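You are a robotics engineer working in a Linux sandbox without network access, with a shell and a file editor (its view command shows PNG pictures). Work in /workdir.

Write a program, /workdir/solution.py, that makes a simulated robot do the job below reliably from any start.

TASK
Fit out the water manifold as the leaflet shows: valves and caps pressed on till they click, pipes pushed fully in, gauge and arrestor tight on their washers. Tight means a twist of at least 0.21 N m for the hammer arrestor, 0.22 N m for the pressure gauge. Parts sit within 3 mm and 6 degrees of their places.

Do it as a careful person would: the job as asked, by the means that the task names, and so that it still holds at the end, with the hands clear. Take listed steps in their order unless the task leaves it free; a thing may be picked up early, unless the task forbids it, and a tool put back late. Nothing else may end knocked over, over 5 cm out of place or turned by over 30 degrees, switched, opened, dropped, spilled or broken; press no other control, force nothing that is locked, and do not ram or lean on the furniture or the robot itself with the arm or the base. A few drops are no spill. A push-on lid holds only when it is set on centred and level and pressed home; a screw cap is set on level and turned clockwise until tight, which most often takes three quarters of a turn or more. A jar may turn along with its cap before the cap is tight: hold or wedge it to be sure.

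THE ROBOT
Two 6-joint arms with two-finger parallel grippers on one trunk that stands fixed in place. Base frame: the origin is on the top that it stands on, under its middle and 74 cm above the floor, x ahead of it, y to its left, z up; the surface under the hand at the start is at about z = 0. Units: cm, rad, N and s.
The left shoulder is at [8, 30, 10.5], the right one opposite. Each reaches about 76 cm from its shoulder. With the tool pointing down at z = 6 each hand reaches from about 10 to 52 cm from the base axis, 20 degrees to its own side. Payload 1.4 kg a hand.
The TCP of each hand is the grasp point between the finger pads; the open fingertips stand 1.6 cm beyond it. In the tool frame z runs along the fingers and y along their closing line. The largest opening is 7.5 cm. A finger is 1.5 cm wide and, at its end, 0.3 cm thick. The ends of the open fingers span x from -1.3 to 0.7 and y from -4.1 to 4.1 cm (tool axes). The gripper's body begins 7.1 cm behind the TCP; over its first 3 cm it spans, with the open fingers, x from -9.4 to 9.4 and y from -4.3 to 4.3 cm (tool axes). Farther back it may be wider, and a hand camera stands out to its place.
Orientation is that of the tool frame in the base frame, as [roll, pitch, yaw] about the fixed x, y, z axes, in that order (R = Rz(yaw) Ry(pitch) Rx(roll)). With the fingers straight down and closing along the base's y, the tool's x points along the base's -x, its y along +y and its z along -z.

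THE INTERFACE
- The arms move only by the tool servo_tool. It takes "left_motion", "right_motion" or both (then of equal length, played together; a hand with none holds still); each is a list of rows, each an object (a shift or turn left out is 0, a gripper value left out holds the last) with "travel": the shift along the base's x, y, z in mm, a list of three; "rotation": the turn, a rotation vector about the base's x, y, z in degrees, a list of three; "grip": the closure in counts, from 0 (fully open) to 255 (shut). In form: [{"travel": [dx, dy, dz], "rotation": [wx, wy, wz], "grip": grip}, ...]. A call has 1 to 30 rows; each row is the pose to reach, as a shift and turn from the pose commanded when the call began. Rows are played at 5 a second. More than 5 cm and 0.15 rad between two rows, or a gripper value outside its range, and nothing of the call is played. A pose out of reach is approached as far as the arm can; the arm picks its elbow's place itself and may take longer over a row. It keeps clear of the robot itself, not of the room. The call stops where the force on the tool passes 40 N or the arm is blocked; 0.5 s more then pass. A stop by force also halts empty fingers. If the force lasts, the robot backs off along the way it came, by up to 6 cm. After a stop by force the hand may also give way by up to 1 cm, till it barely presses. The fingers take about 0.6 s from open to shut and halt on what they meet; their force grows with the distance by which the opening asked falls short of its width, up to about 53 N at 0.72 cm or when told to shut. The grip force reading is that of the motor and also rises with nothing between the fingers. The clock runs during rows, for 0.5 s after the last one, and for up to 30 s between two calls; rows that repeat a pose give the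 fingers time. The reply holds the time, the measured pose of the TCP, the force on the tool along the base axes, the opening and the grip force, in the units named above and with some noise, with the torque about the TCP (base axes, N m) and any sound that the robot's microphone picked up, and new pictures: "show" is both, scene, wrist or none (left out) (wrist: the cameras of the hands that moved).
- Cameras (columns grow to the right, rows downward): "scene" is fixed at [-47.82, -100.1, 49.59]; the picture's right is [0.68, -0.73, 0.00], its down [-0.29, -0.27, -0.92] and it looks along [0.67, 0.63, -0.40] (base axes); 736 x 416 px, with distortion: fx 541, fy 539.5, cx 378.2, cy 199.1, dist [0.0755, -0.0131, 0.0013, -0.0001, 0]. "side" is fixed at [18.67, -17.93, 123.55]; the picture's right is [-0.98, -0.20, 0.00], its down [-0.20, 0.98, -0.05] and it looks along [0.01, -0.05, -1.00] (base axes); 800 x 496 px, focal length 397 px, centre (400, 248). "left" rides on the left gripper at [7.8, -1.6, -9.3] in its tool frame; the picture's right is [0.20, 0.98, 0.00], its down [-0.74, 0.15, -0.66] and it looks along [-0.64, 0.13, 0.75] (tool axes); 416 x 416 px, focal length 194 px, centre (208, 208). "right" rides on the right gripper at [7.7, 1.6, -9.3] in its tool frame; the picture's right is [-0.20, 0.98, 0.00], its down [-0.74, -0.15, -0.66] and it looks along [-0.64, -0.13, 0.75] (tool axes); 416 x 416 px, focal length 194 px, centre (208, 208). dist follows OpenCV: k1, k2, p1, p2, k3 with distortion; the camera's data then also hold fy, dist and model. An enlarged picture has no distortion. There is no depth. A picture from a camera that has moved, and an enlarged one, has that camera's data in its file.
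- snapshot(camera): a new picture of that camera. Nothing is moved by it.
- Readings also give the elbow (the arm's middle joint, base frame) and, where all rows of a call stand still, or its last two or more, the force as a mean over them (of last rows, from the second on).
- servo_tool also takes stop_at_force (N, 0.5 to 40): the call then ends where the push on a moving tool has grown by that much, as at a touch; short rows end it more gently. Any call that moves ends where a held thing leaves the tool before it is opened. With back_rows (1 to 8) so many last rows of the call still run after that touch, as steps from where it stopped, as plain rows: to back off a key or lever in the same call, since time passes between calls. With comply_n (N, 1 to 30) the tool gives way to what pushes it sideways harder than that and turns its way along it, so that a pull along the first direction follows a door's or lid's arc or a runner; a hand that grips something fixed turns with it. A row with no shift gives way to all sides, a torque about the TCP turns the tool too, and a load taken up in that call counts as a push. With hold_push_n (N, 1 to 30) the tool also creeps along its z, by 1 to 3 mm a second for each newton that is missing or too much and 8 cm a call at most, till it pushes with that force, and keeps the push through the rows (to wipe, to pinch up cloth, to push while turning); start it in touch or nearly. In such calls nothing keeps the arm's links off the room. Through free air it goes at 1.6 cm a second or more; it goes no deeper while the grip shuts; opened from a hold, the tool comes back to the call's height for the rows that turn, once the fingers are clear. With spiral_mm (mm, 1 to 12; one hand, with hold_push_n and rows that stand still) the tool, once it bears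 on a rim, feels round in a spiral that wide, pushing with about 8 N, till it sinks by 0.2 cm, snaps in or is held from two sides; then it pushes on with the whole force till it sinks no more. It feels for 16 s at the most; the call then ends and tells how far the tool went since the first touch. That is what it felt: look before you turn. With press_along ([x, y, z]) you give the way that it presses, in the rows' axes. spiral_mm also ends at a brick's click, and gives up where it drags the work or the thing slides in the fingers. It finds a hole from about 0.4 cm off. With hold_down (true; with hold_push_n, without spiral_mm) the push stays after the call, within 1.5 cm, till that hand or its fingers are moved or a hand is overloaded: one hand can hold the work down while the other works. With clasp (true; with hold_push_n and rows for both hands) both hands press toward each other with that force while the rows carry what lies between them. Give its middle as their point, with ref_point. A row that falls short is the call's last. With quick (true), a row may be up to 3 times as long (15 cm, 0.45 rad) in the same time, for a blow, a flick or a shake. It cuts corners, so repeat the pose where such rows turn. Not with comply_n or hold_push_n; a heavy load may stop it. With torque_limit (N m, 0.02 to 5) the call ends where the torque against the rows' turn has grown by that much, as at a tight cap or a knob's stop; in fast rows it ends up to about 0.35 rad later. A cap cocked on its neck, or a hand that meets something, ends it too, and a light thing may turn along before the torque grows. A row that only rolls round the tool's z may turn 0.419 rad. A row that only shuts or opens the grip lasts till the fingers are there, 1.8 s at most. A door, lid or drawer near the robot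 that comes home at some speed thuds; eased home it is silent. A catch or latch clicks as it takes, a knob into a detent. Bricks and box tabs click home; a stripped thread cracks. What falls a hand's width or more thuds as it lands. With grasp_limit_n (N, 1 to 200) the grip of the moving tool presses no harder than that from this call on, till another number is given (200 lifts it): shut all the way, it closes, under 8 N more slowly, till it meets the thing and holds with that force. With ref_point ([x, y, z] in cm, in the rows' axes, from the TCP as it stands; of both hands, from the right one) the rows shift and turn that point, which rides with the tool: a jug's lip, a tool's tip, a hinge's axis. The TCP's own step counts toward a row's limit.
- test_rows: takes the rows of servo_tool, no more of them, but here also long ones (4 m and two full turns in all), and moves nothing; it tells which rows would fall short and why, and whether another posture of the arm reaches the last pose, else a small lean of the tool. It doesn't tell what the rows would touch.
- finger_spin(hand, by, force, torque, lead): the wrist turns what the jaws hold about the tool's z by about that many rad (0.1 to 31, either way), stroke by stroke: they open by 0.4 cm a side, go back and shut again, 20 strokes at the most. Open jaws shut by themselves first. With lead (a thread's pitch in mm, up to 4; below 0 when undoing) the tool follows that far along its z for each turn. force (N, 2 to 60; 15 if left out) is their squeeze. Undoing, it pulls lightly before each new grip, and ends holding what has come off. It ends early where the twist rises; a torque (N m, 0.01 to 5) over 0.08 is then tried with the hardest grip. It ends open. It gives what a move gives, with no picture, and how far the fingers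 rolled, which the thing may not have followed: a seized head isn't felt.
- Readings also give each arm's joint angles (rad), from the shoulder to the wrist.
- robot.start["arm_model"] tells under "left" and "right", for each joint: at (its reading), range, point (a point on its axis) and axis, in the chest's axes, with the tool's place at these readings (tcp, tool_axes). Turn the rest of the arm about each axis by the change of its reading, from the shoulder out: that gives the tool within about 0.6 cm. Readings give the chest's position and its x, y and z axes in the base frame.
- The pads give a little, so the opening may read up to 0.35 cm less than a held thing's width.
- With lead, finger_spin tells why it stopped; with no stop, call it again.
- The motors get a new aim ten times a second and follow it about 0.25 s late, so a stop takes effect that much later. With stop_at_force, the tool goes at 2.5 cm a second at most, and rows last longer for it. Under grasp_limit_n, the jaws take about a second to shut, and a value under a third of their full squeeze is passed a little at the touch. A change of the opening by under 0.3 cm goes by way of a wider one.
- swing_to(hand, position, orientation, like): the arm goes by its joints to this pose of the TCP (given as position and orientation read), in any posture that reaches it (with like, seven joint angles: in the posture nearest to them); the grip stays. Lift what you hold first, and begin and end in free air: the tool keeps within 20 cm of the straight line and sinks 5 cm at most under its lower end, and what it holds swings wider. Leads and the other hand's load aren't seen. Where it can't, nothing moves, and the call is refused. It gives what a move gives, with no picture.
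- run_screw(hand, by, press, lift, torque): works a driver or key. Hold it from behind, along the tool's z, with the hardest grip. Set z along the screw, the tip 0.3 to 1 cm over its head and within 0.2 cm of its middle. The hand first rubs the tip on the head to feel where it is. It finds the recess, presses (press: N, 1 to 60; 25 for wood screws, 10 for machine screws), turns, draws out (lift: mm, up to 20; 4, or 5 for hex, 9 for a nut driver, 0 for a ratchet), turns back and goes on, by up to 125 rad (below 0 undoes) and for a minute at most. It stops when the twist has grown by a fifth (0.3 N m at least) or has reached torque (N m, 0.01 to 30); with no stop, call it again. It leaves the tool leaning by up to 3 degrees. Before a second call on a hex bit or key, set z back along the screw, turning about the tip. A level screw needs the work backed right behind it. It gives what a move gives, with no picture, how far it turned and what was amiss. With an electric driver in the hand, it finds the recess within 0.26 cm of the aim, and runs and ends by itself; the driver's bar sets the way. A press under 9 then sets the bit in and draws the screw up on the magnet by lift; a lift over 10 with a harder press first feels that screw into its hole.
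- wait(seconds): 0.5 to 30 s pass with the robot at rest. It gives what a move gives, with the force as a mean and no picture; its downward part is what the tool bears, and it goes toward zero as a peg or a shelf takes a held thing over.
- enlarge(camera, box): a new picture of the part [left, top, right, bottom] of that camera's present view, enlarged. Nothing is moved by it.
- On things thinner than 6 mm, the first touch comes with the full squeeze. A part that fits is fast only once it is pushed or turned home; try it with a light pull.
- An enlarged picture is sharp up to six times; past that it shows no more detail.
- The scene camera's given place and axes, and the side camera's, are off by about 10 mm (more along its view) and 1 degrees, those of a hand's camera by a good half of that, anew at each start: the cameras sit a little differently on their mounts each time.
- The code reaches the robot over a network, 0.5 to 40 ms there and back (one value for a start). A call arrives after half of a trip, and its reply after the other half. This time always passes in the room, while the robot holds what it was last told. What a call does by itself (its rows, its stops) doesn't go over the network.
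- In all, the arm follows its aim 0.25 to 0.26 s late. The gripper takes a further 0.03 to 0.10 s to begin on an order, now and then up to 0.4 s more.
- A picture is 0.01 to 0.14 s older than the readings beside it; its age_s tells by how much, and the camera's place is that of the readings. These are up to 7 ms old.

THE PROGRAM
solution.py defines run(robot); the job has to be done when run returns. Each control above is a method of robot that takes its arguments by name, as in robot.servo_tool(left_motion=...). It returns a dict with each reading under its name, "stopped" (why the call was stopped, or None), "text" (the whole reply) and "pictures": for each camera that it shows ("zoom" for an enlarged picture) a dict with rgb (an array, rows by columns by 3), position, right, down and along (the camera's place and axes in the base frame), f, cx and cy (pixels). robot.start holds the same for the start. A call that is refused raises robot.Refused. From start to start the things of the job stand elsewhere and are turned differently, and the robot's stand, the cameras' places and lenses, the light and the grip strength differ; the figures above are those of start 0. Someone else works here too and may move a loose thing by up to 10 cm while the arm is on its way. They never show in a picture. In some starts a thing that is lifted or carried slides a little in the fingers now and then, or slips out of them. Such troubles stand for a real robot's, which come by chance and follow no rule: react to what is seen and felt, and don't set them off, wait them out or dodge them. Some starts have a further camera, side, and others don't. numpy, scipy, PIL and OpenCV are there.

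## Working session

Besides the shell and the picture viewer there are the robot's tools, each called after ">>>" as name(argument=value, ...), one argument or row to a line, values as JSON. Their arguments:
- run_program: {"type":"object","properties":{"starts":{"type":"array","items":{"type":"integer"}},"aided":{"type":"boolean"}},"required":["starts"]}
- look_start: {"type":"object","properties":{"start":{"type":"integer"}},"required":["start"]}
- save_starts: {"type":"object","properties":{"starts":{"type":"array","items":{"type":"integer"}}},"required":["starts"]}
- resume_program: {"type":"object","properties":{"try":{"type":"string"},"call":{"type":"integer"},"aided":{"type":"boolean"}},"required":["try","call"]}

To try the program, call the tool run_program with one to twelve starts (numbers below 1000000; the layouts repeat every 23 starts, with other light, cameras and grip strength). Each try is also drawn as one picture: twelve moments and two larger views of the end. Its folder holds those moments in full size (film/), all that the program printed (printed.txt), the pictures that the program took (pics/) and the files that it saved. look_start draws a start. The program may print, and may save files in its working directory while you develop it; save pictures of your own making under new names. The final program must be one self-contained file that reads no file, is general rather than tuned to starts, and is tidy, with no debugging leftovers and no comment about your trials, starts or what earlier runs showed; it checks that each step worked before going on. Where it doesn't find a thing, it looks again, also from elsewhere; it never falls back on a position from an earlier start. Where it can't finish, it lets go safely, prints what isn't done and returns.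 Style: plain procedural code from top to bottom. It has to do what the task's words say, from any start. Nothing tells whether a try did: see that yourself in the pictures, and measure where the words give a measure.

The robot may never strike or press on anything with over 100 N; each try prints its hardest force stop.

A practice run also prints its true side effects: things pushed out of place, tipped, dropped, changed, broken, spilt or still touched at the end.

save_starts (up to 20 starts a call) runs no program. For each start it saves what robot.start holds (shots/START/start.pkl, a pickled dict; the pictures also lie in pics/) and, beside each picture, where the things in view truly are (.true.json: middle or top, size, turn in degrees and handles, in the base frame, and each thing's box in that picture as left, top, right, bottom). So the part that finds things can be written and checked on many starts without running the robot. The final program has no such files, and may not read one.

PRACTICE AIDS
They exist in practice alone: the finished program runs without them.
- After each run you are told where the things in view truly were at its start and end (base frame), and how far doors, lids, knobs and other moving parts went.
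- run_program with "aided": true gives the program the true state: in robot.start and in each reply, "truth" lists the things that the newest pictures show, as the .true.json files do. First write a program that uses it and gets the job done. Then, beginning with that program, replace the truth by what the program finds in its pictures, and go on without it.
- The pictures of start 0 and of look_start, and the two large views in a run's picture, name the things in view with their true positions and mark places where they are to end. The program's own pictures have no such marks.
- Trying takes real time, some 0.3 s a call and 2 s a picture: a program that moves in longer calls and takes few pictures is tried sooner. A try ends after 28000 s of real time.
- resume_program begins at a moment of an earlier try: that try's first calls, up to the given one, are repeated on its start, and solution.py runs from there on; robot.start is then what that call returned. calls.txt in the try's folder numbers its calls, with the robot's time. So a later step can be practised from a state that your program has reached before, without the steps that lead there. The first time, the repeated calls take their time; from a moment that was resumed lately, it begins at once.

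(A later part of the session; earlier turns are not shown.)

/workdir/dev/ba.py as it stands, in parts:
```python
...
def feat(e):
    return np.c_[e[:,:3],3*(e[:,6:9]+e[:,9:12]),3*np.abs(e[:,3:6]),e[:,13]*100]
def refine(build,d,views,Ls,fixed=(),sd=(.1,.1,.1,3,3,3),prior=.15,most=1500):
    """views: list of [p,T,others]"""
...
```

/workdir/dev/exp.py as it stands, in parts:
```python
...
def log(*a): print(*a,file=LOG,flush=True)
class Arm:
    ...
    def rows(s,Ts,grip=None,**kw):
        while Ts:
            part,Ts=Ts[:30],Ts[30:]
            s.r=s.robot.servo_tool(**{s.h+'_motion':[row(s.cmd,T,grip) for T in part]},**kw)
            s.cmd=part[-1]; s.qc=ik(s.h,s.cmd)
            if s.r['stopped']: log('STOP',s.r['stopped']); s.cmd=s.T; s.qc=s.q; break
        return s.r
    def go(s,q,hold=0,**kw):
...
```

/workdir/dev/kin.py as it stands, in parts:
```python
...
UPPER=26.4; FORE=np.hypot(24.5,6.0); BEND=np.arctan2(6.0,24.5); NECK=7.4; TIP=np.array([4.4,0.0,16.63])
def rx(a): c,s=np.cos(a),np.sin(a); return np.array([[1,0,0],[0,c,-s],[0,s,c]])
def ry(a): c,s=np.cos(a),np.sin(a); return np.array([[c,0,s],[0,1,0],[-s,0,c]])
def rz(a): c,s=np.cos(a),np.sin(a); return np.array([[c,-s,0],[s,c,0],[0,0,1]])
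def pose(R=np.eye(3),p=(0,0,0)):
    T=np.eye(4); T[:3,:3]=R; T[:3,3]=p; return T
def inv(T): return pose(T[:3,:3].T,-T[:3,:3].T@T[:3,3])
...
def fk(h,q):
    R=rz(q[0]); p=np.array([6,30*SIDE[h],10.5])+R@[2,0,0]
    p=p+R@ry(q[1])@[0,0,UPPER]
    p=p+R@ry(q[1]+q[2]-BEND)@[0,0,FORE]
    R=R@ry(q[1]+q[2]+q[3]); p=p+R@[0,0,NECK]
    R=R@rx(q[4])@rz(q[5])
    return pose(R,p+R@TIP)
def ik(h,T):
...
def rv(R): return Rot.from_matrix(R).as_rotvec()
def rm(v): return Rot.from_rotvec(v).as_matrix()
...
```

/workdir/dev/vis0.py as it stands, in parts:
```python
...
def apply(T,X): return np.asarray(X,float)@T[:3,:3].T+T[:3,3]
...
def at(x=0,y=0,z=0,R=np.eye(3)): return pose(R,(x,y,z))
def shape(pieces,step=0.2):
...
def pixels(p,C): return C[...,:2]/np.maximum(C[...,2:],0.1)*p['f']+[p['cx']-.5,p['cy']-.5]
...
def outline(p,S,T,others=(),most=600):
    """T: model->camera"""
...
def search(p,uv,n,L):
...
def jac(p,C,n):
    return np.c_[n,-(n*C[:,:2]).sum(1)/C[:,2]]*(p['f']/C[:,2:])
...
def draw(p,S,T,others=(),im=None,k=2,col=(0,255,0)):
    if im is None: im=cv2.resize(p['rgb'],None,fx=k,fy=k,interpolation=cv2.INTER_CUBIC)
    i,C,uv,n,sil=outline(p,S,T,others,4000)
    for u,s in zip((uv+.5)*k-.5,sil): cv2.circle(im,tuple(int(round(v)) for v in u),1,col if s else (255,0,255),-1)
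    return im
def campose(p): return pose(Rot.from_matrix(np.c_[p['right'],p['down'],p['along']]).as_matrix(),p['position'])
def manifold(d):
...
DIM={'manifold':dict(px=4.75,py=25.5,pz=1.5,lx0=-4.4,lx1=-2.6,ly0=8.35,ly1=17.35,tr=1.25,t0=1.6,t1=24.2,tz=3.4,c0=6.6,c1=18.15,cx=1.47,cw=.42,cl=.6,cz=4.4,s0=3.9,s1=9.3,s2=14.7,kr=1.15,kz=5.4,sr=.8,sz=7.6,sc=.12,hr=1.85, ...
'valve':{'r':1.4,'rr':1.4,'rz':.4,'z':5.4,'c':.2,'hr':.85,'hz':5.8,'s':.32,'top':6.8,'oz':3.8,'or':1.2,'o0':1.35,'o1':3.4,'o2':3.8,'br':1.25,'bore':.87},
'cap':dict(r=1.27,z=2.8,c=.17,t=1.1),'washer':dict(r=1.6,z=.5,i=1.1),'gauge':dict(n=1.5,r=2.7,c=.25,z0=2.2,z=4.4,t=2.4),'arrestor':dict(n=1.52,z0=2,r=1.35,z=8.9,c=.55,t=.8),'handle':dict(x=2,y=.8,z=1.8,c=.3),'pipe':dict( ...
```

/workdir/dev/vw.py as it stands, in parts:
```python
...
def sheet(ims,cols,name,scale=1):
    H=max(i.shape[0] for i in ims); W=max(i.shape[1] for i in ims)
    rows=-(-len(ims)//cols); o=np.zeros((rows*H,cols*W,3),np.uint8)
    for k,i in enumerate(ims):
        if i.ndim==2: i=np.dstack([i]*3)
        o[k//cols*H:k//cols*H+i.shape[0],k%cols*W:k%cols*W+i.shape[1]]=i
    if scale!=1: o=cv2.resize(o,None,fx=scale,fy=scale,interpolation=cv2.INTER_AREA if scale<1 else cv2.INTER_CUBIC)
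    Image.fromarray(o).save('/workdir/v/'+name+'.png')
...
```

View /workdir/v/a.png

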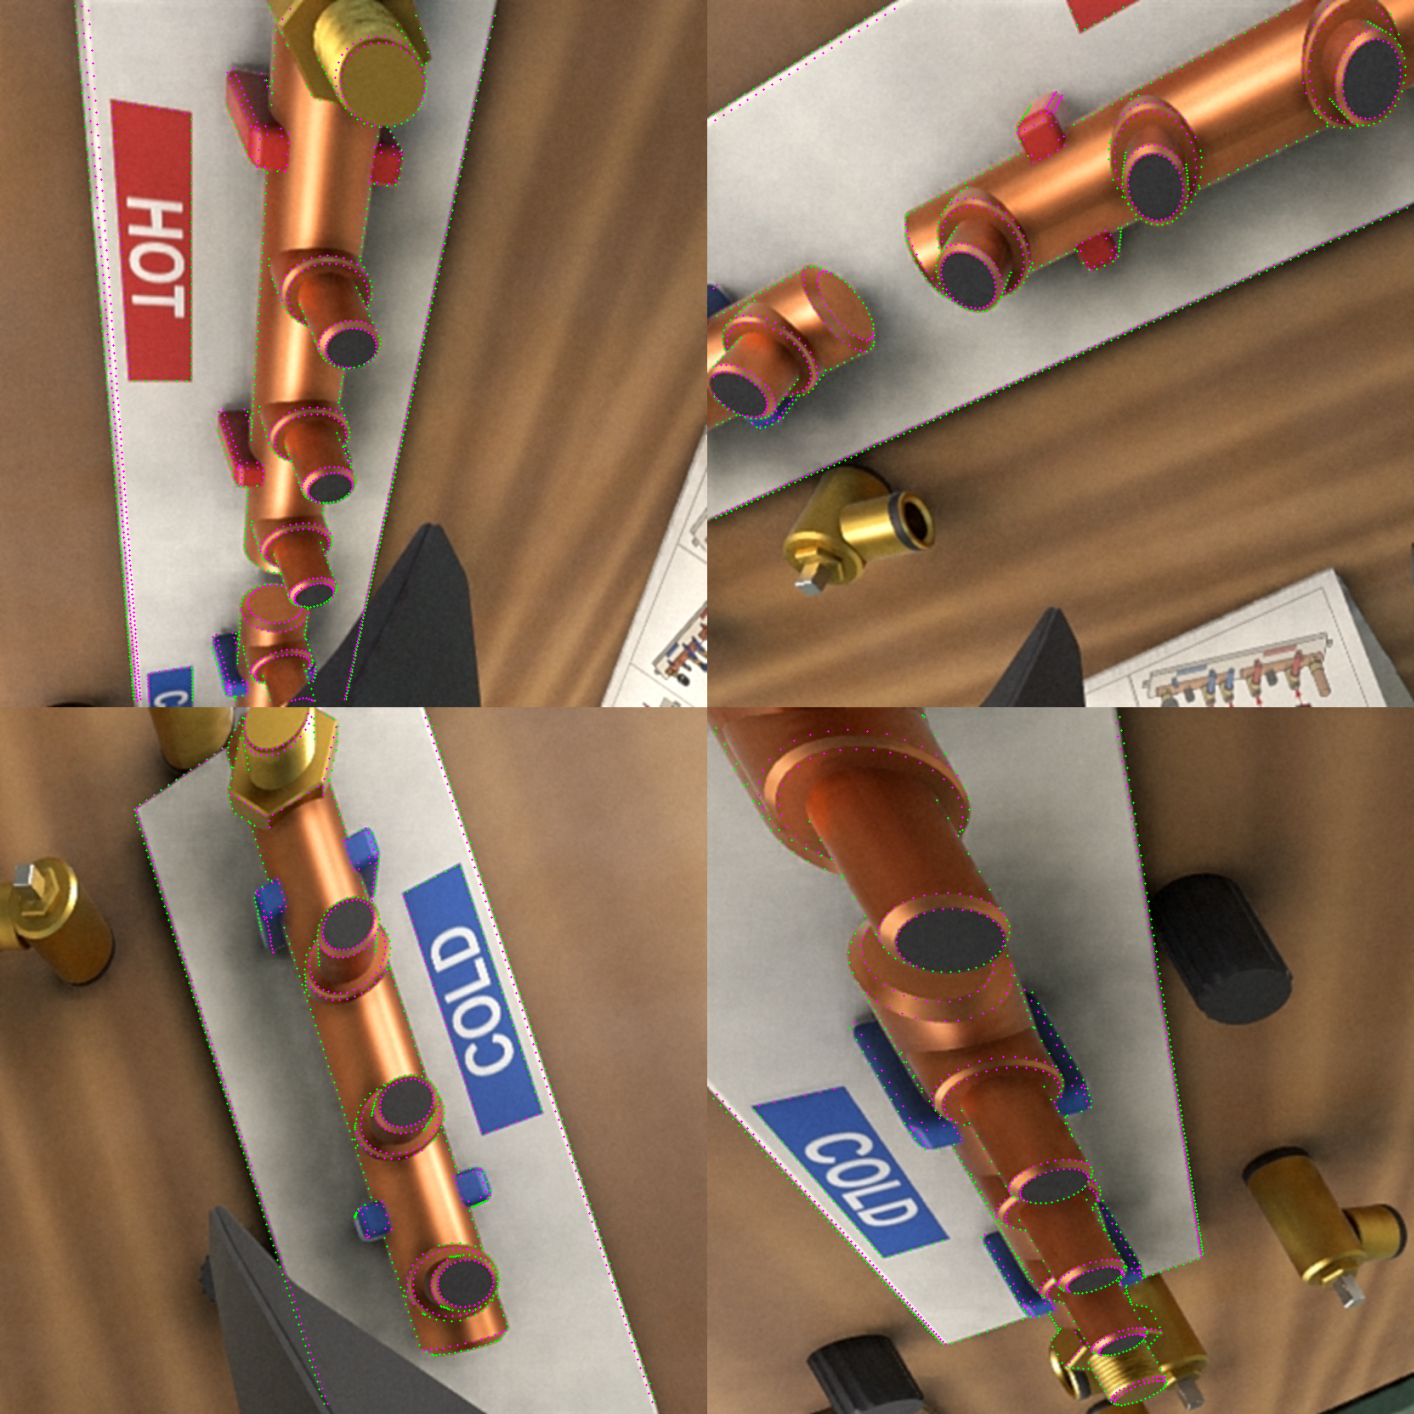

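```bash
cd /workdir
cat > /tmp/t.py <<'E'
import sys; sys.path.insert(0,'/workdir/dev')
from vis0 import *; from vw import *
np.set_printoptions(precision=2,suppress=True,linewidth=190)
OUT=pickle.load(open('/workdir/dev/cal2.pkl','rb'))
def frames(q):
    R=rz(q[0]); p0=np.array([6,-30,10.5]); p1=p0+R@[2,0,0]; p2=p1+R@ry(q[1])@[0,0,UPPER]; p3=p2+R@ry(q[1]+q[2]-BEND)@[0,0,FORE]
    R3=R@ry(q[1]+q[2]+q[3]); p4=p3+R3@[0,0,NECK]; R5=R3@rx(q[4])@rz(q[5])
    return [p0,p1,p2,p3,p4,p4],[R[:,2],R[:,1],R[:,1],R[:,1],R3[:,0],R5[:,2]],[p1,(p1+p2)/2,(p2+p3)/2,p3+R3@[5,0,5],p4,p4+R5@[.3,0,7]]
def grav(q):
    P,A,G=frames(q); m=[.1,1.4,1,.45,.4,.6]
    return np.array([sum(np.cross(G[k]-P[j],[0,0,-.0981*m[k]])@A[j] for k in range(j,6)) for j in range(6)])
GR={'off':6,'cam':6,'base':3,'tilt':2,'g':6,'sign':6,'dir':6,'len':4,'scale':6,'skew':8,'err':6,'sq':6}
def model(x,a,g,dd,C):
    q=a[0]+x['off']+x['g']*g+x['sign']*np.tanh(g/.05)*[0,1,0,1,1,1]+x['dir']*dd+x['scale']*(a[0]-[0,.2,1.6,1.2,0,0])+x['err']*(a[0]-a[3])*10+x['sq']*(a[0]-[0,.2,1.6,1.2,0,0])**2
    l=x['len']; k=x['skew']
    T=at(*x['base'])@at(6,-30,10.5,rm([*x['tilt'],0])@rz(q[0]))@at(2+l[0],0,0,rx(k[0])@ry(q[1]))@at(0,0,UPPER+l[1],rx(k[1])@rz(k[2])@ry(q[2]-BEND))@at(0,0,FORE+l[2],rx(k[3])@rz(k[4])@ry(q[3]+BEND))@at(0,k[7]*20,NECK+l[3],rz(k[5])@rx(q[4])@ry(k[6])@rz(q[5]))@at(*TIP)
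    return T@C@pose(rm(x['cam'][:3]),x['cam'][3:])
def solve(s,use):
    C,o=OUT[s]; G=[grav(a[0]) for a in o]; dr=[np.sign(a[0]-b[0]) for a,b in zip(o,[o[0]]+o)]
    def un(y):
        x={k:np.zeros(n) for k,n in GR.items()}; i=0
        for k in use: x[k]=y[i:i+GR[k]]; i+=GR[k]
        return x
    def res(y):
        x=un(y); return np.concatenate([np.r_[20*rv(E[:3,:3]),(E@[0,0,14,1])[:3]-[0,0,14]] for E in (inv(model(x,a,g,dd,C))@a[1] for a,g,dd in zip(o,G,dr))])
    y=np.zeros(sum(GR[k] for k in use))
    for it in range(3):
        r=res(y); J=np.array([(res(y+1e-5*e)-r)/1e-5 for e in np.eye(len(y))]).T; d=0*y
        for _ in range(10):
            w=1/np.sqrt(1+((r+J@d)/.07)**2); d=-np.linalg.solve(J.T@(J*w[:,None])+.002*np.eye(len(y)),J.T@(w*r)+.002*y)
        y+=d
    return un(y),res(y).reshape(-1,6)
b=['off','cam','base','g','sign','dir']
for ex in ([],['tilt'],['len'],['scale'],['skew'],['err'],['sq'],['tilt','len','scale']):
  print(ex)
  for s in OUT:
    x,r=solve(s,b+ex); print('  ',s,1.48*np.median(np.abs(r),0),*[x[k]*(1 if k=='len' else 57.3) for k in ex])
E
time python3 /tmp/t.py
```

```text
[]
   1 [0.1  0.08 0.05 0.04 0.07 0.06]
   2 [0.1  0.08 0.06 0.04 0.05 0.06]
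   3 [0.1  0.1  0.08 0.19 0.15 0.16]
   4 [0.09 0.07 0.09 0.07 0.07 0.1 ]
   7 [0.06 0.06 0.05 0.05 0.05 0.06]
   8 [0.07 0.04 0.04 0.07 0.06 0.06]
['tilt']
   1 [0.03 0.03 0.03 0.05 0.03 0.05] [ 0.09 -0.85]
   2 [0.04 0.04 0.03 0.04 0.03 0.03] [ 0.06 -0.67]
   3 [0.1  0.07 0.07 0.18 0.14 0.16] [-0.06 -0.89]
   4 [0.05 0.05 0.04 0.05 0.06 0.06] [-0.16 -0.92]
   7 [0.03 0.04 0.03 0.05 0.03 0.04] [-0.22 -0.39]
   8 [0.03 0.03 0.03 0.04 0.04 0.04] [ 0.25 -0.27]
['len']
   1 [0.09 0.09 0.05 0.03 0.06 0.05] [-0.06  0.11  0.11  0.29]
   2 [0.09 0.08 0.05 0.04 0.05 0.04] [-0.16  0.08  0.19  0.18]
   3 [0.1  0.1  0.09 0.19 0.16 0.2 ] [0.07 0.11 0.41 0.07]
   4 [0.07 0.07 0.09 0.06 0.07 0.09] [ 0.08 -0.03  0.32  0.39]
   7 [0.06 0.06 0.06 0.04 0.05 0.05] [-0.12 -0.03  0.01  0.06]
   8 [0.07 0.04 0.04 0.06 0.06 0.05] [-0.14  0.18  0.1   0.22]
['scale']
   1 [0.11 0.06 0.05 0.04 0.06 0.06] [ 0.11 -1.44  0.24  0.13 -1.14 -0.08]
   2 [0.09 0.05 0.05 0.04 0.05 0.05] [ 0.12 -1.01  0.28  0.36  1.14 -0.06]
   3 [0.08 0.1  0.08 0.19 0.15 0.18] [ 0.02  0.28  0.44  0.44  2.61 -0.03]
   4 [0.08 0.07 0.08 0.06 0.06 0.11] [ 0.22 -2.4   0.25  0.48  0.5  -0.06]
   7 [0.06 0.05 0.05 0.04 0.05 0.06] [ 0.07  0.8  -0.04  0.11  0.63 -0.07]
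   8 [0.07 0.03 0.04 0.07 0.06 0.06] [ 0.02 -0.15  0.28  0.37  0.03 -0.02]
['skew']
   1 [0.1  0.06 0.05 0.03 0.06 0.06] [-0.05 -0.03 -0.01 -0.35 -0.1   0.08 -0.23  0.14]
   2 [0.09 0.05 0.05 0.04 0.05 0.06] [-0.09  0.09 -0.04  0.09  0.03 -0.26 -0.24 -0.06]
   3 [0.09 0.09 0.09 0.21 0.13 0.16] [ 0.02 -0.26  0.5   0.12  0.41  0.23  0.02 -0.42]
   4 [0.09 0.06 0.08 0.06 0.06 0.08] [-0.23 -0.28 -0.05 -0.26  0.21  0.24 -0.33  0.06]
   7 [0.05 0.03 0.05 0.05 0.05 0.05] [-0.18  0.05 -0.06 -0.2  -0.13  0.09 -0.16  0.03]
   8 [0.05 0.04 0.04 0.05 0.07 0.05] [ 0.13  0.16  0.15  0.11 -0.08 -0.21 -0.09 -0.16]
['err']
   1 [0.1  0.08 0.05 0.03 0.07 0.05] [-0.39 -1.12 -0.1  -0.57 -0.67  1.28]
   2 [0.09 0.07 0.05 0.04 0.05 0.05] [ 0.55  0.09 -0.01  0.35  1.51  1.33]
   3 [0.11 0.09 0.1  0.18 0.15 0.18] [-1.01 -0.73 -0.82  0.76  1.1  -0.74]
   4 [0.08 0.08 0.07 0.07 0.07 0.08] [-1.47 -0.31  0.32  0.12 -0.03  0.08]
   7 [0.05 0.06 0.05 0.05 0.05 0.05] [ 0.64  1.02  0.07 -0.16 -0.12  1.52]
   8 [0.07 0.04 0.04 0.07 0.05 0.05] [ 1.11 -0.11 -0.48  0.11  0.56  0.8 ]
['sq']
   1 [0.1  0.07 0.05 0.05 0.06 0.05] [-0.   -0.55  0.62 -1.91 -0.13  0.06]
   2 [0.1  0.07 0.05 0.05 0.05 0.05] [ 0.01 -0.45  0.65 -1.47  0.04  0.04]
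   3 [0.09 0.09 0.08 0.2  0.16 0.16] [-0.   -0.49  0.66 -2.77 -0.01  0.02]
   4 [0.08 0.06 0.07 0.06 0.06 0.08] [-0.2  -0.7   0.49 -0.9  -0.13  0.05]
   7 [0.05 0.06 0.04 0.05 0.04 0.06] [-0.01 -0.73  0.08 -0.84 -0.18  0.04]
   8 [0.06 0.04 0.04 0.06 0.06 0.04] [ 0.06 -0.06  0.77 -1.58  0.06  0.05]
['tilt', 'len', 'scale']
   1 [0.03 0.03 0.03 0.04 0.03 0.04] [ 0.09 -0.86] [-0.13  0.16  0.1   0.26] [ 0.    2.64 -0.33 -0.11 -0.46 -0.03]
   2 [0.03 0.03 0.03 0.04 0.03 0.04] [ 0.06 -0.67] [-0.05 -0.11 -0.03  0.19] [ 0.04  3.04  0.22  0.58  1.23 -0.01]
   3 [0.06 0.07 0.07 0.22 0.17 0.16] [-0.06 -0.97] [ 0.69 -0.24  0.08  1.2 ] [-0.06 15.45  0.87  0.63  4.24 -0.02]
   4 [0.04 0.05 0.04 0.05 0.07 0.06] [-0.16 -0.88] [-0.16  0.23  0.53  0.53] [ 0.14  3.43 -0.63 -0.48  1.05 -0.  ]
   7 [0.03 0.04 0.03 0.04 0.03 0.04] [-0.22 -0.4 ] [-0.23  0.2   0.17  0.15] [ 0.03  1.94 -0.41 -0.08  0.33 -0.04]
   8 [0.03 0.03 0.03 0.05 0.04 0.04] [ 0.26 -0.28] [-0.13  0.1   0.02  0.3 ] [ 0.01  2.87 -0.13  0.2   0.48  0.01]
real	0m42.855s
user	0m42.366s
sys	0m0.060s
```

```bash
cd /workdir; sed -i '/^b=\[/,$d' /tmp/t.py; cp /tmp/t.py dev/cal3.py; cat > /tmp/t2.py <<'E'
exec(open('/workdir/dev/cal3.py').read())
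d={'px': 4.841, 'py': 25.552, 'pz': 1.528, 'lx0': -4.373, 'lx1': -2.642, 'ly0': 8.349, 'ly1': 17.261, 'tr': 1.262, 't0': 1.633, 't1': 23.964, 'tz': 3.615, 'c0': 6.613, 'c1': 18.1, 'cx': 1.383, 'cw': 0.461, 'cl': 0.557, 'cz': 4.359, 's0': 3.907, 's1': 9.311, 's2': 14.708, 'kr': 1.224, 'kz': 5.416, 'sr': 0.798, 'sz': 7.601, 'sc': 0.139, 'hr': 1.684, 'h0': 4.23, 'h1': 5.279, 'b': 21.5, 'br': 0.979, 'bt': 0.903, 'bz': 7.176}
S=manifold(d); M=at(30,-30)
b=['off','cam','base','g','sign','dir','tilt']
for s in OUT:
    D,F=pickle.load(open(f'/workdir/runs/007_start{s}/out.pkl','rb'))
    Cs=np.array([inv(rd(r,'right'))@campose(p) for q,r,p in D]); print(s,'C sd',Cs[:,:3,3].std(0),'fk',np.std([fk('right',jq(r,'right'))[:3,3]-r['right_position'] for q,r,p in D],0))
    # constant world shift between camera place and tool?
    A=np.vstack([np.c_[rd(r,'right')[:3,:3],np.eye(3)] for q,r,p in D]); y=np.concatenate([p['position']-r['right_position'] for q,r,p in D]); z=np.linalg.lstsq(A,y)[0]; print('   ',z,(A@z-y).std())
    for it in range(2):
        x,r=solve(s,b); C,o=OUT[s]
        for j,a in enumerate(o):
            T,w,I=fit(dict(D[j][2]),S,inv(model(x,a,grav(a[0]),np.sign(a[0]-o[max(j-1,0)][0]),C))@M,[10,6,4,3],most=1500); o[j]=(a[0],M@inv(T),w,*a[3:6],I)
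    x,r=solve(s,b); print('  ',1.48*np.median(np.abs(r),0),np.abs(r).max(0),np.sort([a[2] for a in o])[[0,3,28]]); print({k:(x[k]*(1 if k=='base' else 57.3 if k!='cam' else np.r_[[57.3]*3,1,1,1])).round(2).tolist() for k in b})
pickle.dump(OUT,open('/workdir/dev/cal2.pkl','wb'))
E
python3 /tmp/t2.py
```

```text
1 C sd [0.05 0.05 0.03] fk [0.02 0.02 0.03]
    [ 7.75  1.61 -9.35  0.05  0.06 -0.02] 0.01720181535511794
   [0.03 0.03 0.03 0.05 0.03 0.04] [0.14 0.09 0.07 0.09 0.1  0.18] [0.41 0.45 0.54]
{'off': [0.13, -0.12, -0.59, 0.17, 0.16, 0.78], 'cam': [0.29, -0.85, 1.02, -0.04, -0.14, -0.64], 'base': [-0.12, -0.15, -0.1], 'g': [0.0, 0.07, 0.09, 0.41, 0.76, 2.04], 'sign': [0.0, 0.39, 0.0, 0.01, 0.11, -0.07], 'dir': [-0.15, -0.05, -0.02, -0.03, -0.03, -0.04], 'tilt': [0.09, -0.85]}
2 C sd [0.05 0.04 0.03] fk [0.02 0.02 0.03]
    [ 7.75  1.61 -9.34 -0.05 -0.05 -0.  ] 0.014726830333629688
   [0.04 0.04 0.03 0.04 0.03 0.03] [0.11 0.09 0.14 0.08 0.14 0.1 ] [0.4  0.42 0.49]
{'off': [-0.03, -1.4, -0.83, 0.25, 0.22, -0.87], 'cam': [0.07, 1.3, -0.98, 0.03, 0.36, 0.19], 'base': [-0.01, 0.28, -0.13], 'g': [0.0, 0.08, 0.15, 0.38, 0.51, 2.12], 'sign': [0.0, 1.42, 0.0, 0.03, 0.14, -0.03], 'dir': [-0.14, -0.04, -0.01, -0.03, -0.02, -0.05], 'tilt': [0.06, -0.67]}
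3 C sd [0.04 0.06 0.02] fk [0.02 0.02 0.03]
    [ 7.75  1.6  -9.34 -0.07  0.02 -0.01] 0.018620660596559615
   [0.04 0.05 0.03 0.06 0.04 0.06] [0.16 0.16 0.16 0.12 0.18 0.21] [0.32 0.35 0.46]
{'off': [-0.3, -0.55, 0.01, 4.09, -0.35, -3.78], 'cam': [0.19, -2.28, 2.28, -0.06, -0.05, -1.01], 'base': [1.9, 0.17, -0.31], 'g': [0.0, 0.06, 0.12, 0.33, 0.76, 1.82], 'sign': [0.0, 0.36, 0.0, 0.04, 0.17, -0.0], 'dir': [-0.17, -0.09, -0.02, -0.02, -0.04, -0.03], 'tilt': [-0.07, -0.59]}
4 C sd [0.04 0.05 0.02] fk [0.02 0.02 0.03]
    [ 7.75  1.61 -9.34  0.07 -0.01 -0.  ] 0.016120760781908054
   [0.04 0.04 0.03 0.04 0.04 0.05] [0.12 0.18 0.13 0.13 0.12 0.17] [0.4  0.44 0.53]
{'off': [1.16, -0.58, -0.72, 4.16, 3.74, 1.55], 'cam': [0.75, 0.47, -1.5, -0.01, -0.36, 0.04], 'base': [1.53, 0.35, -0.51], 'g': [0.0, 0.08, 0.15, 0.44, 0.52, -1.68], 'sign': [0.0, 0.5, 0.0, 0.02, 0.17, -0.05], 'dir': [-0.11, -0.07, -0.02, -0.03, -0.05, -0.05], 'tilt': [-0.17, -0.71]}
7 C sd [0.03 0.04 0.02] fk [0.02 0.02 0.03]
    [ 7.75  1.61 -9.34  0.05  0.03 -0.01] 0.014349799976628285
   [0.03 0.04 0.03 0.05 0.03 0.04] [0.18 0.1  0.07 0.15 0.11 0.18] [0.4  0.44 0.5 ]
{'off': [-0.39, -0.53, -0.34, 0.21, -2.3, 2.06], 'cam': [-0.04, -1.68, 1.53, -0.02, -0.5, 0.19], 'base': [0.07, -0.65, 0.07], 'g': [0.0, 0.06, 0.09, 0.33, 0.48, -0.16], 'sign': [0.0, 0.54, 0.0, 0.01, 0.16, -0.03], 'dir': [-0.14, -0.04, -0.01, -0.03, -0.02, -0.04], 'tilt': [-0.22, -0.39]}
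8 C sd [0.04 0.04 0.03] fk [0.01 0.02 0.03]
    [ 7.83  1.62 -9.27  0.01 -0.06 -0.02] 0.016303261204282833
   [0.03 0.03 0.03 0.04 0.03 0.04] [0.16 0.08 0.13 0.11 0.11 0.13] [0.41 0.43 0.51]
{'off': [0.56, -2.44, -0.5, -2.61, 1.41, 1.64], 'cam': [-0.04, -1.08, 0.58, 0.02, 0.8, -0.49], 'base': [-1.13, -0.07, 0.08], 'g': [0.0, 0.07, 0.15, 0.31, 0.61, 3.06], 'sign': [0.0, 1.93, 0.0, 0.02, 0.11, -0.08], 'dir': [-0.13, -0.03, -0.02, -0.02, -0.03, -0.04], 'tilt': [0.25, -0.27]}
```

```bash
cd /workdir
cat > /tmp/t2.py <<'E'
exec(open('/workdir/dev/cal3.py').read())
b=['off','cam','base','g','sign','dir','tilt']
CM={}
for s in OUT:
    x,r=solve(s,b); C,o=OUT[s]; Cc=C@pose(rm(x['cam'][:3]),x['cam'][3:])
    c=[at(-4.4,0,0,rz(a))@at(4.4)@Cc for a in np.linspace(-.1,.1,201)]
    Cc=min(c,key=lambda T:np.sum((rv(T[:3,:3].T@C[:3,:3])/.007)**2)+np.sum(((T-C)[:3,3]/.4)**2)); print(s,Cc[:3,3],np.degrees(rv(C[:3,:3].T@Cc[:3,:3])))
    CM[s]=Cc
pickle.dump(CM,open('/workdir/dev/cm.pkl','wb'))
E
python3 /tmp/t2.py
cat > dev/fing.py <<'E'
import sys; sys.path.insert(0,'/workdir/dev')
from vis0 import *; from vw import *
np.set_printoptions(precision=2,suppress=True,linewidth=190)
CM=pickle.load(open('/workdir/dev/cm.pkl','rb'))
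D,F=pickle.load(open(f'/workdir/runs/007_start2/out.pkl','rb'))
print([f[0]['right_width'] for f in F],[f[0]['right_gripper_force'] for f in F])
C=CM[2]
def tri(side,obs):
    A=np.zeros((3,3));b=np.zeros(3)
    for k,u,v in obs:
        p=F[k][1]; d=C[:3,:3]@[(u-416*k+.5-p['cx'])/p['f'],(v+.5-p['cy'])/p['f'],1]; d/=np.linalg.norm(d); o=C[:3,3]-[0,side*F[k][0]['right_width']/2,0]; P=np.eye(3)-np.outer(d,d); A+=P; b+=P@o
    return np.linalg.solve(A,b)
print(tri(-1,[(0,76,130),(1,534,122),(2,980,117),(3,1443,107)]),tri(1,[(0,328,83),(1,693,93),(2,1080,99),(3,1447,107)]),tri(-1,[(0,92,155),(1,547,147),(2,991,143)]),tri(1,[(0,377,137),(1,728,149),(2,1108,155),(3,1465,163)]),tri(1,[(1,772,338),(2,1135,348),(3,1453,363)]))
sheet([f[1]['rgb'] for f in (F[1],F[3])],2,'a',2)
E
python3 dev/fing.py
```

```text
1 [ 8.31  1.43 -9.7 ] [ 0.29 -0.03  0.06]
2 [ 7.32  1.85 -9.44] [0.07 0.29 0.19]
3 [  8.54   0.99 -10.09] [ 0.18 -0.29 -0.02]
4 [ 7.92  1.95 -9.04] [ 0.76 -0.42 -0.46]
7 [ 8.05  1.19 -8.84] [-0.05 -0.25 -0.11]
8 [  7.56   1.34 -10.14] [-0.05 -0.37 -0.24]
[7.5, 4.61, 2.8, 0.0, 7.42] [0.1, 0.1, 0.0, 40.3, 0.1]
[ 0.77 -0.02  1.17] [0.73 0.13 1.25] [-0.68 -0.2   1.76] [ 0.82  0.65 -1.59] [ 1.06  0.46 -6.43]
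```

View /workdir/v/a.png

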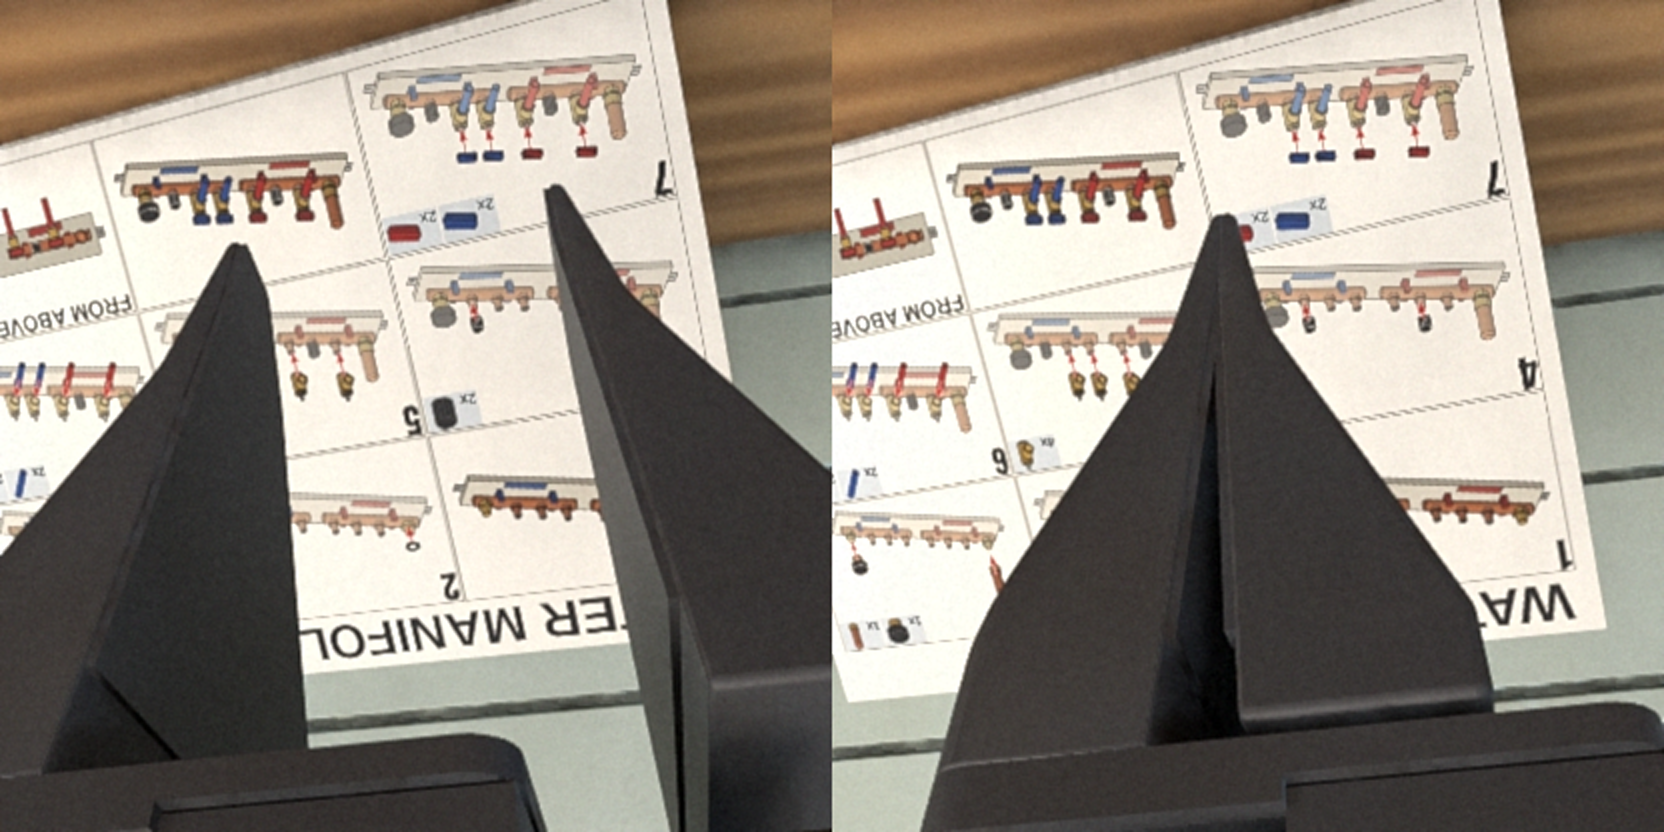

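```bash
cd /workdir; cat > dev/fing.py <<'E'
import sys; sys.path.insert(0,'/workdir/dev')
from ba import *
np.set_printoptions(precision=2,suppress=True,linewidth=190)
CM=pickle.load(open('/workdir/dev/cm.pkl','rb'))
LV=np.array([[1.6,-.65,.4,0,.2],[1.25,-1.0,.72,0,.25],[-1.55,-3.1,.82,.05,.62],[-5.4,-6,1.0,.25,2.3],[-6.4,-6.8,1.05,.35,2.4]])
def finger(L,s):
    ring=[[(x,s*y,z) for x in (a,b) for y in (c,d)] for z,a,b,c,d in L]
    return shape([('black',np.vstack(ring[:3])),('black',np.vstack(ring[2:]))],0.08)
V={s:[(f[0]['right_width'],p) for f in pickle.load(open(f'/workdir/runs/007_start{s}/out.pkl','rb'))[1] for p in (f[1],f[0]['pictures']['right'])] for s in CM}
X={s:inv(CM[s]) for s in CM}; L0=LV.copy()
j6=np.array([0,0,1,0,4.4,0.]); P0=np.linalg.inv(np.diag([.001]*3+[.02]*3)**2+np.outer(j6,j6)*.01**2)
for L in (10,8,6,5,4,3,3,3,3):
    Sh={s:finger(LV,s) for s in (1,-1)}; dX={}
    for s in Sh:
        e=Sh[s]['edges']; f=feat(e); o=[]
        for k in range(25):
            e2=finger(LV+1e-3*np.eye(25)[k].reshape(5,5),s)['edges']; j=cKDTree(feat(e2)).query(f)[1]; v=e2[j,:3]-e[:,:3]; v-=e[:,3:6]*(v*e[:,3:6]).sum(1)[:,None]; v/=1e-3; v[np.linalg.norm(v,axis=1)>3]=0; o.append(v)
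        dX[s]=np.array(o)
    N=25+6*len(V); A=np.zeros((N,N)); b=np.zeros(N); A[:25,:25]=np.eye(25)/.1**2; b[:25]=(L0-LV).ravel()/.1**2*.2; sc=[]
    for m,st_ in enumerate(V):
        sl=slice(25+6*m,31+6*m); E=CM[st_]@X[st_]; A[sl,sl]+=P0; b[sl]-=P0@np.r_[rv(E[:3,:3]),E[:3,3]]
        for w_,p in V[st_]:
            for s in Sh:
                T=X[st_]@at(y=s*w_/2); i,C,uv,n,sil=outline(p,Sh[s],T,[(Sh[-s],X[st_]@at(y=-s*w_/2))],2000); e=Sh[s]['edges'][i]
                k=sil&(e[:,2]>-6.2)&(e[:,0]>-5.3)&((np.abs(e[:,5])>.05)|(e[:,2]>0)); i,C,uv,n=i[k],C[k],uv[k],n[k]
                dd,st=search(p,uv,n,L+1); w=st*np.exp(-.5*(dd/(L/3))**2); W=w.sum(1); y=(w*dd).sum(1)/(W+1e-9); q=W/(W+.3)/10; sc.append(np.median(np.abs(y)))
                g=jac(p,C,n)@T[:3,:3]; J=np.zeros((len(i),N)); J[:,:25]=np.einsum('knj,nj->nk',dX[s][:,i],g); J[:,sl]=np.c_[np.cross(apply(inv(X[st_]),C),g),g]
                A+=J.T@(J*q[:,None]); b+=J.T@(q*y)
    x=np.linalg.solve(A,b); LV=LV+x[:25].reshape(5,5)
    for m,s in enumerate(V): X[s]=X[s]@pose(rm(x[25+6*m:28+6*m]),x[28+6*m:31+6*m])
    print(L,np.mean(sc),np.abs(x[:25]).max())
print(LV.round(3).tolist())
for s in X: E=CM[s]@X[s]; print(np.degrees(rv(E[:3,:3])),E[:3,3])
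ims=[]
for w_,p in (V[2][2],V[8][0]):
    im=None
    for s in (1,-1): im=draw(p,finger(LV,s),X[2 if not ims else 8]@at(y=s*w_/2),im=im)
    ims.append(im[100:])
sheet(ims,2,'a',.8)
E
python3 dev/fing.py
cat > dev/parts.py <<'E'
import sys,json; sys.path.insert(0,'/workdir/dev')
from ba import *
import vis0
OUT=pickle.load(open('/workdir/dev/cal2.pkl','rb'))
P,M,K,X=pickle.load(open('/workdir/dev/fixed2.pkl','rb'))
def truth(s):
    th={}
    for c in ('side','scene','left','right'):
        for t in json.load(open(f'/workdir/shots/{s}/pics/000_{c}.true.json'))['things']: th[tuple(t['centre'])]=t
    o=[]
    for t in th.values():
        k=t['name'].split()[-1]; c=t['centre']; a=np.radians(t['yaw'])
        T=at(c[0],c[1],c[2]-t['size'][2]/2,rz(a))
        if k=='valve': T=T@at(y=1.2)
        if k=='pipe': T=at(*c,rz(a+np.pi/2))
        o.append((k,T))
    return o
V={k:[] for k in DIM}
for s in OUT:
    D,F=pickle.load(open(f'/workdir/runs/007_start{s}/out.pkl','rb'))
    th=truth(s); vs=[(d[2],o[1],inv(d[1]['pictures']['right']['f']*np.eye(4))) for d,o in zip(D,OUT[s][1])]+[(d[1]['pictures']['right'],o[1],0) for d,o in zip(D,OUT[s][1])]
    if s==2: th+=[('gauge',at(*X['gauge'][:2])),('arrestor',at(*X['arr'][:2]))]; vs+=[(P[k],campose(P[k]),0) for k in P if k[:2] not in('g0','g1','g2')]
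    for p,C,_ in vs:
        for k,T in th:
            T=inv(C)@T; c=apply(T,[0,0,{'valve':3.4,'arrestor':4.5,'gauge':3}.get(k,.8)]); uv=pixels(p,c)
            if c[2]>5 and p['f']/c[2]>(15 if k not in ('gauge','arrestor','washer','pipe') else 10) and (uv>35).all() and (uv<np.array(p['rgb'].shape[1::-1])-35).all() and (c[1]/c[2]<-.1 or p['f']>1500): V[k].append([p,T,()])
DIM['valve'].update(z=5.2,hz=5.6,oz=3.6,rz=.35)
for k in DIM:
    if k!='manifold':
        print(k,len(V[k])); sc=refine(getattr(vis0,k),DIM[k],V[k],[5,4,3,3,2,2],sd=(.002,.002,.002,.1,.1,.01))
        if k in('valve','handle'):
            S=getattr(vis0,k)(DIM[k]); ims=[]
            for p,T,_ in sorted(V[k],key=lambda v:-v[0]['f']/v[1][2,3])[:5]:
                u,v=np.clip(pixels(p,apply(T,[0,0,3.4 if k=='valve' else 1]))*2-200,0,432).astype(int); ims.append(draw(p,S,T)[v:v+400,u:u+400])
            sheet(ims,5,k,.8)
E
python3 dev/parts.py | grep -v step
```

```text
10 1.1152967291437517 0.3174710949081348
8 0.6970731401633287 0.231116258863675
6 0.647335804749906 0.055285756079293015
5 0.6339072948704858 0.03189208599904273
4 0.6260719708670683 0.03031318594149745
3 0.6136195719235699 0.03424766945170509
3 0.6022396384097014 0.02585445829262019
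3 0.599704821138845 0.02357982845021633
3 0.6003305328344993 0.0185572588814565
[[1.421, -0.389, 0.503, -0.003, 0.156], [1.265, -0.638, 0.723, -0.016, 0.195], [-1.37, -2.96, 0.744, 0.078, 0.66], [-5.215, -5.902, 0.78, 0.205, 2.225], [-6.2, -6.8, 0.417, 0.326, 2.479]]
[ 0.07  0.   -0.37] [-0.    0.    0.02]
[ 0.11  0.   -0.22] [-0.   -0.02 -0.01]
[ 0.05 -0.02 -0.32] [ 0.03 -0.03 -0.04]
[ 0.09  0.01 -0.25] [-0.    0.01  0.03]
[ 0.07  0.   -0.27] [0. 0. 0.]
[ 0.05  0.01 -0.02] [-0.03  0.    0.  ]
valve 67
{'r': 1.398, 'rr': 1.407, 'rz': 0.478, 'z': 5.164, 'c': 0.154, 'hr': 0.897, 'hz': 5.619, 's': 0.329, 'top': 6.749, 'oz': 3.662, 'or': 1.206, 'o0': 1.233, 'o1': 3.324, 'o2': 3.809, 'br': 1.215, 'bore': 0.953}
cap 39
{'r': 1.261, 'z': 2.774, 'c': 0.215, 't': 1.168}
washer 3
{'r': 1.597, 'z': 0.384, 'i': 1.047}
gauge 8
{'n': 1.553, 'r': 2.575, 'c': 0.217, 'z0': 2.15, 'z': 4.407, 't': 2.339}
arrestor 4
{'n': 1.57, 'z0': 2.08, 'r': 1.385, 'z': 8.788, 'c': 0.515, 't': 0.908}
handle 33
{'x': 2.015, 'y': 0.818, 'z': 1.794, 'c': 0.292}
pipe 24
{'r': 0.765, 'l': 4.492, 'i': 0.62}
```

View /workdir/v/a.png

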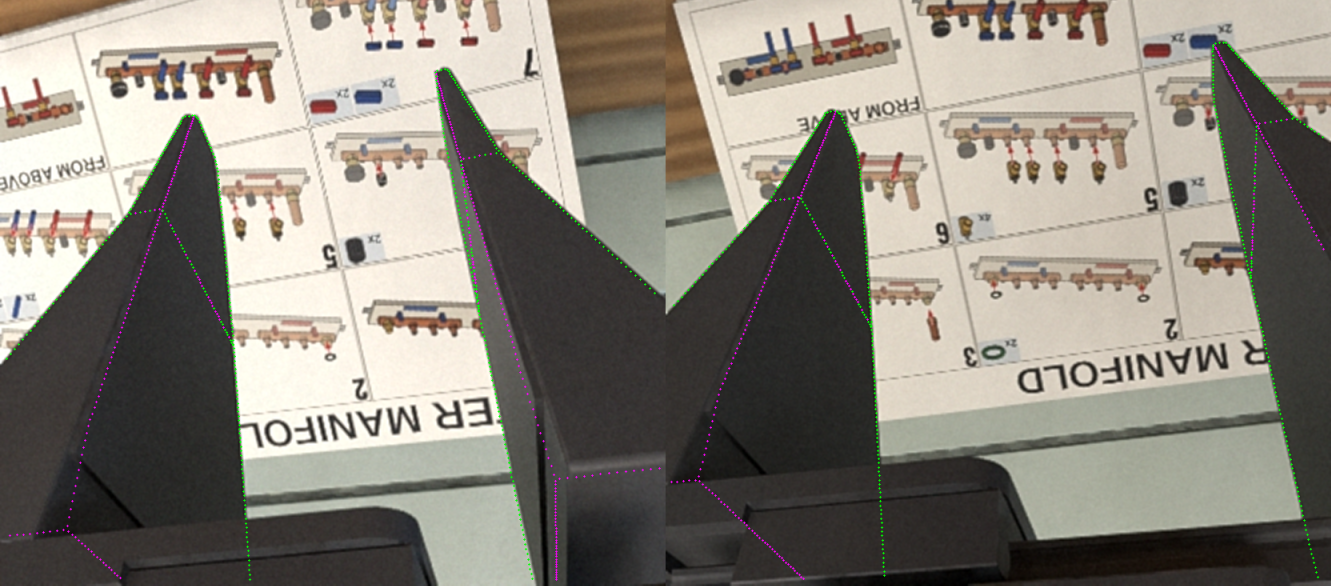

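```bash
cd /workdir
cat > solution.py <<'E'
import sys
sys.path.insert(0,'/workdir/dev')
from exp import *
def run(robot):
    a=Arm(robot,'right'); rng=np.random.default_rng(1); h='right'; R={}
    a.go(pose(ry(np.pi-0.4),[33,-30,20]),grip=255)
    q=a.qc.copy(); q[0]=-1.5; a.go(q)
    base=ik(h,pose(rz(-1.5)@ry(np.pi-.15),[8,-58,10]))
    if robot.start['left_position'][2]<11.55:
      for rep in range(14):
        for name in ('plain','ease','dith25','dith40','dith15','circ'):
            q=base+rng.uniform(-1,1,6)*[.15,.06,.06,.1,.15,.15]; q0=a.qc.copy(); d=np.sign(q-q0); s=np.array([1,1,-1,1,-1,1])
            path=[q0+(q-q0)*t for t in np.linspace(0,1,6)[1:]]
            if name=='ease': path=[q0+(q-d*.03-q0)*t for t in np.linspace(0,1,6)[1:]]+[q-d*x for x in (.02,.012,.006,.003,0)]
            if name[:4]=='dith': A=int(name[4:])/1000; path+=[q+s*A*(1-k/8)*(-1)**k for k in range(9)]
            if name=='circ': path+=[q+s*.02*(1-k/16)*[1,1,-1,-1][k%4] for k in range(13)]+[q]
            a.rows([fk(h,x) for x in path]); R.setdefault(name,[]).append((q,d,a.q,a.r))
    else:
      for tilt,sp in ((0,0),(.5,1.2)):
        T=pose(rz(-1.5)@ry(np.pi-tilt)@rz(sp),[8,-58,4]); a.go(T); L=R[tilt]=[]
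        for z in (3,2,1.5,1,.5,0,-.5,-1,-1.5,-1,0,1,2,4):
            T=T.copy(); T[2,3]=z; r=a.go(T,hold=3); L.append((a.qc,a.q,r)); log(z,r['right_position'],r.get('right_mean force'),r['right_ft_torque'],(1000*(a.qc-a.q)).round(0))
      T=pose(rz(-1.5)@ry(np.pi),[8,-58,3]); a.go(T); log(a.r['right_position'],a.r['right_orientation'])
      def show(r): log([l for l in r['text'].split('\n') if not l.startswith(('left','chest','right_el','right_gr','right_wid'))])
      for kw in (dict(hold_push_n=20),dict(hold_push_n=20,spiral_mm=3)):
        show(robot.servo_tool(right_motion=[{}]*15,**kw))
        show(robot.servo_tool(right_motion=[{}]*3))
        show(robot.servo_tool(right_motion=[{'travel':[0,0,20]}]*3))
      show(robot.servo_tool(right_motion=[{'travel':[0,0,-10*k]} for k in range(1,6)],stop_at_force=8))
      show(robot.servo_tool(right_motion=[{}]*3))
      show(robot.servo_tool(right_motion=[{'travel':[0,0,20]}]*3))
    pickle.dump(R,open('out.pkl','wb'))
E
```

```text
(no output)
```

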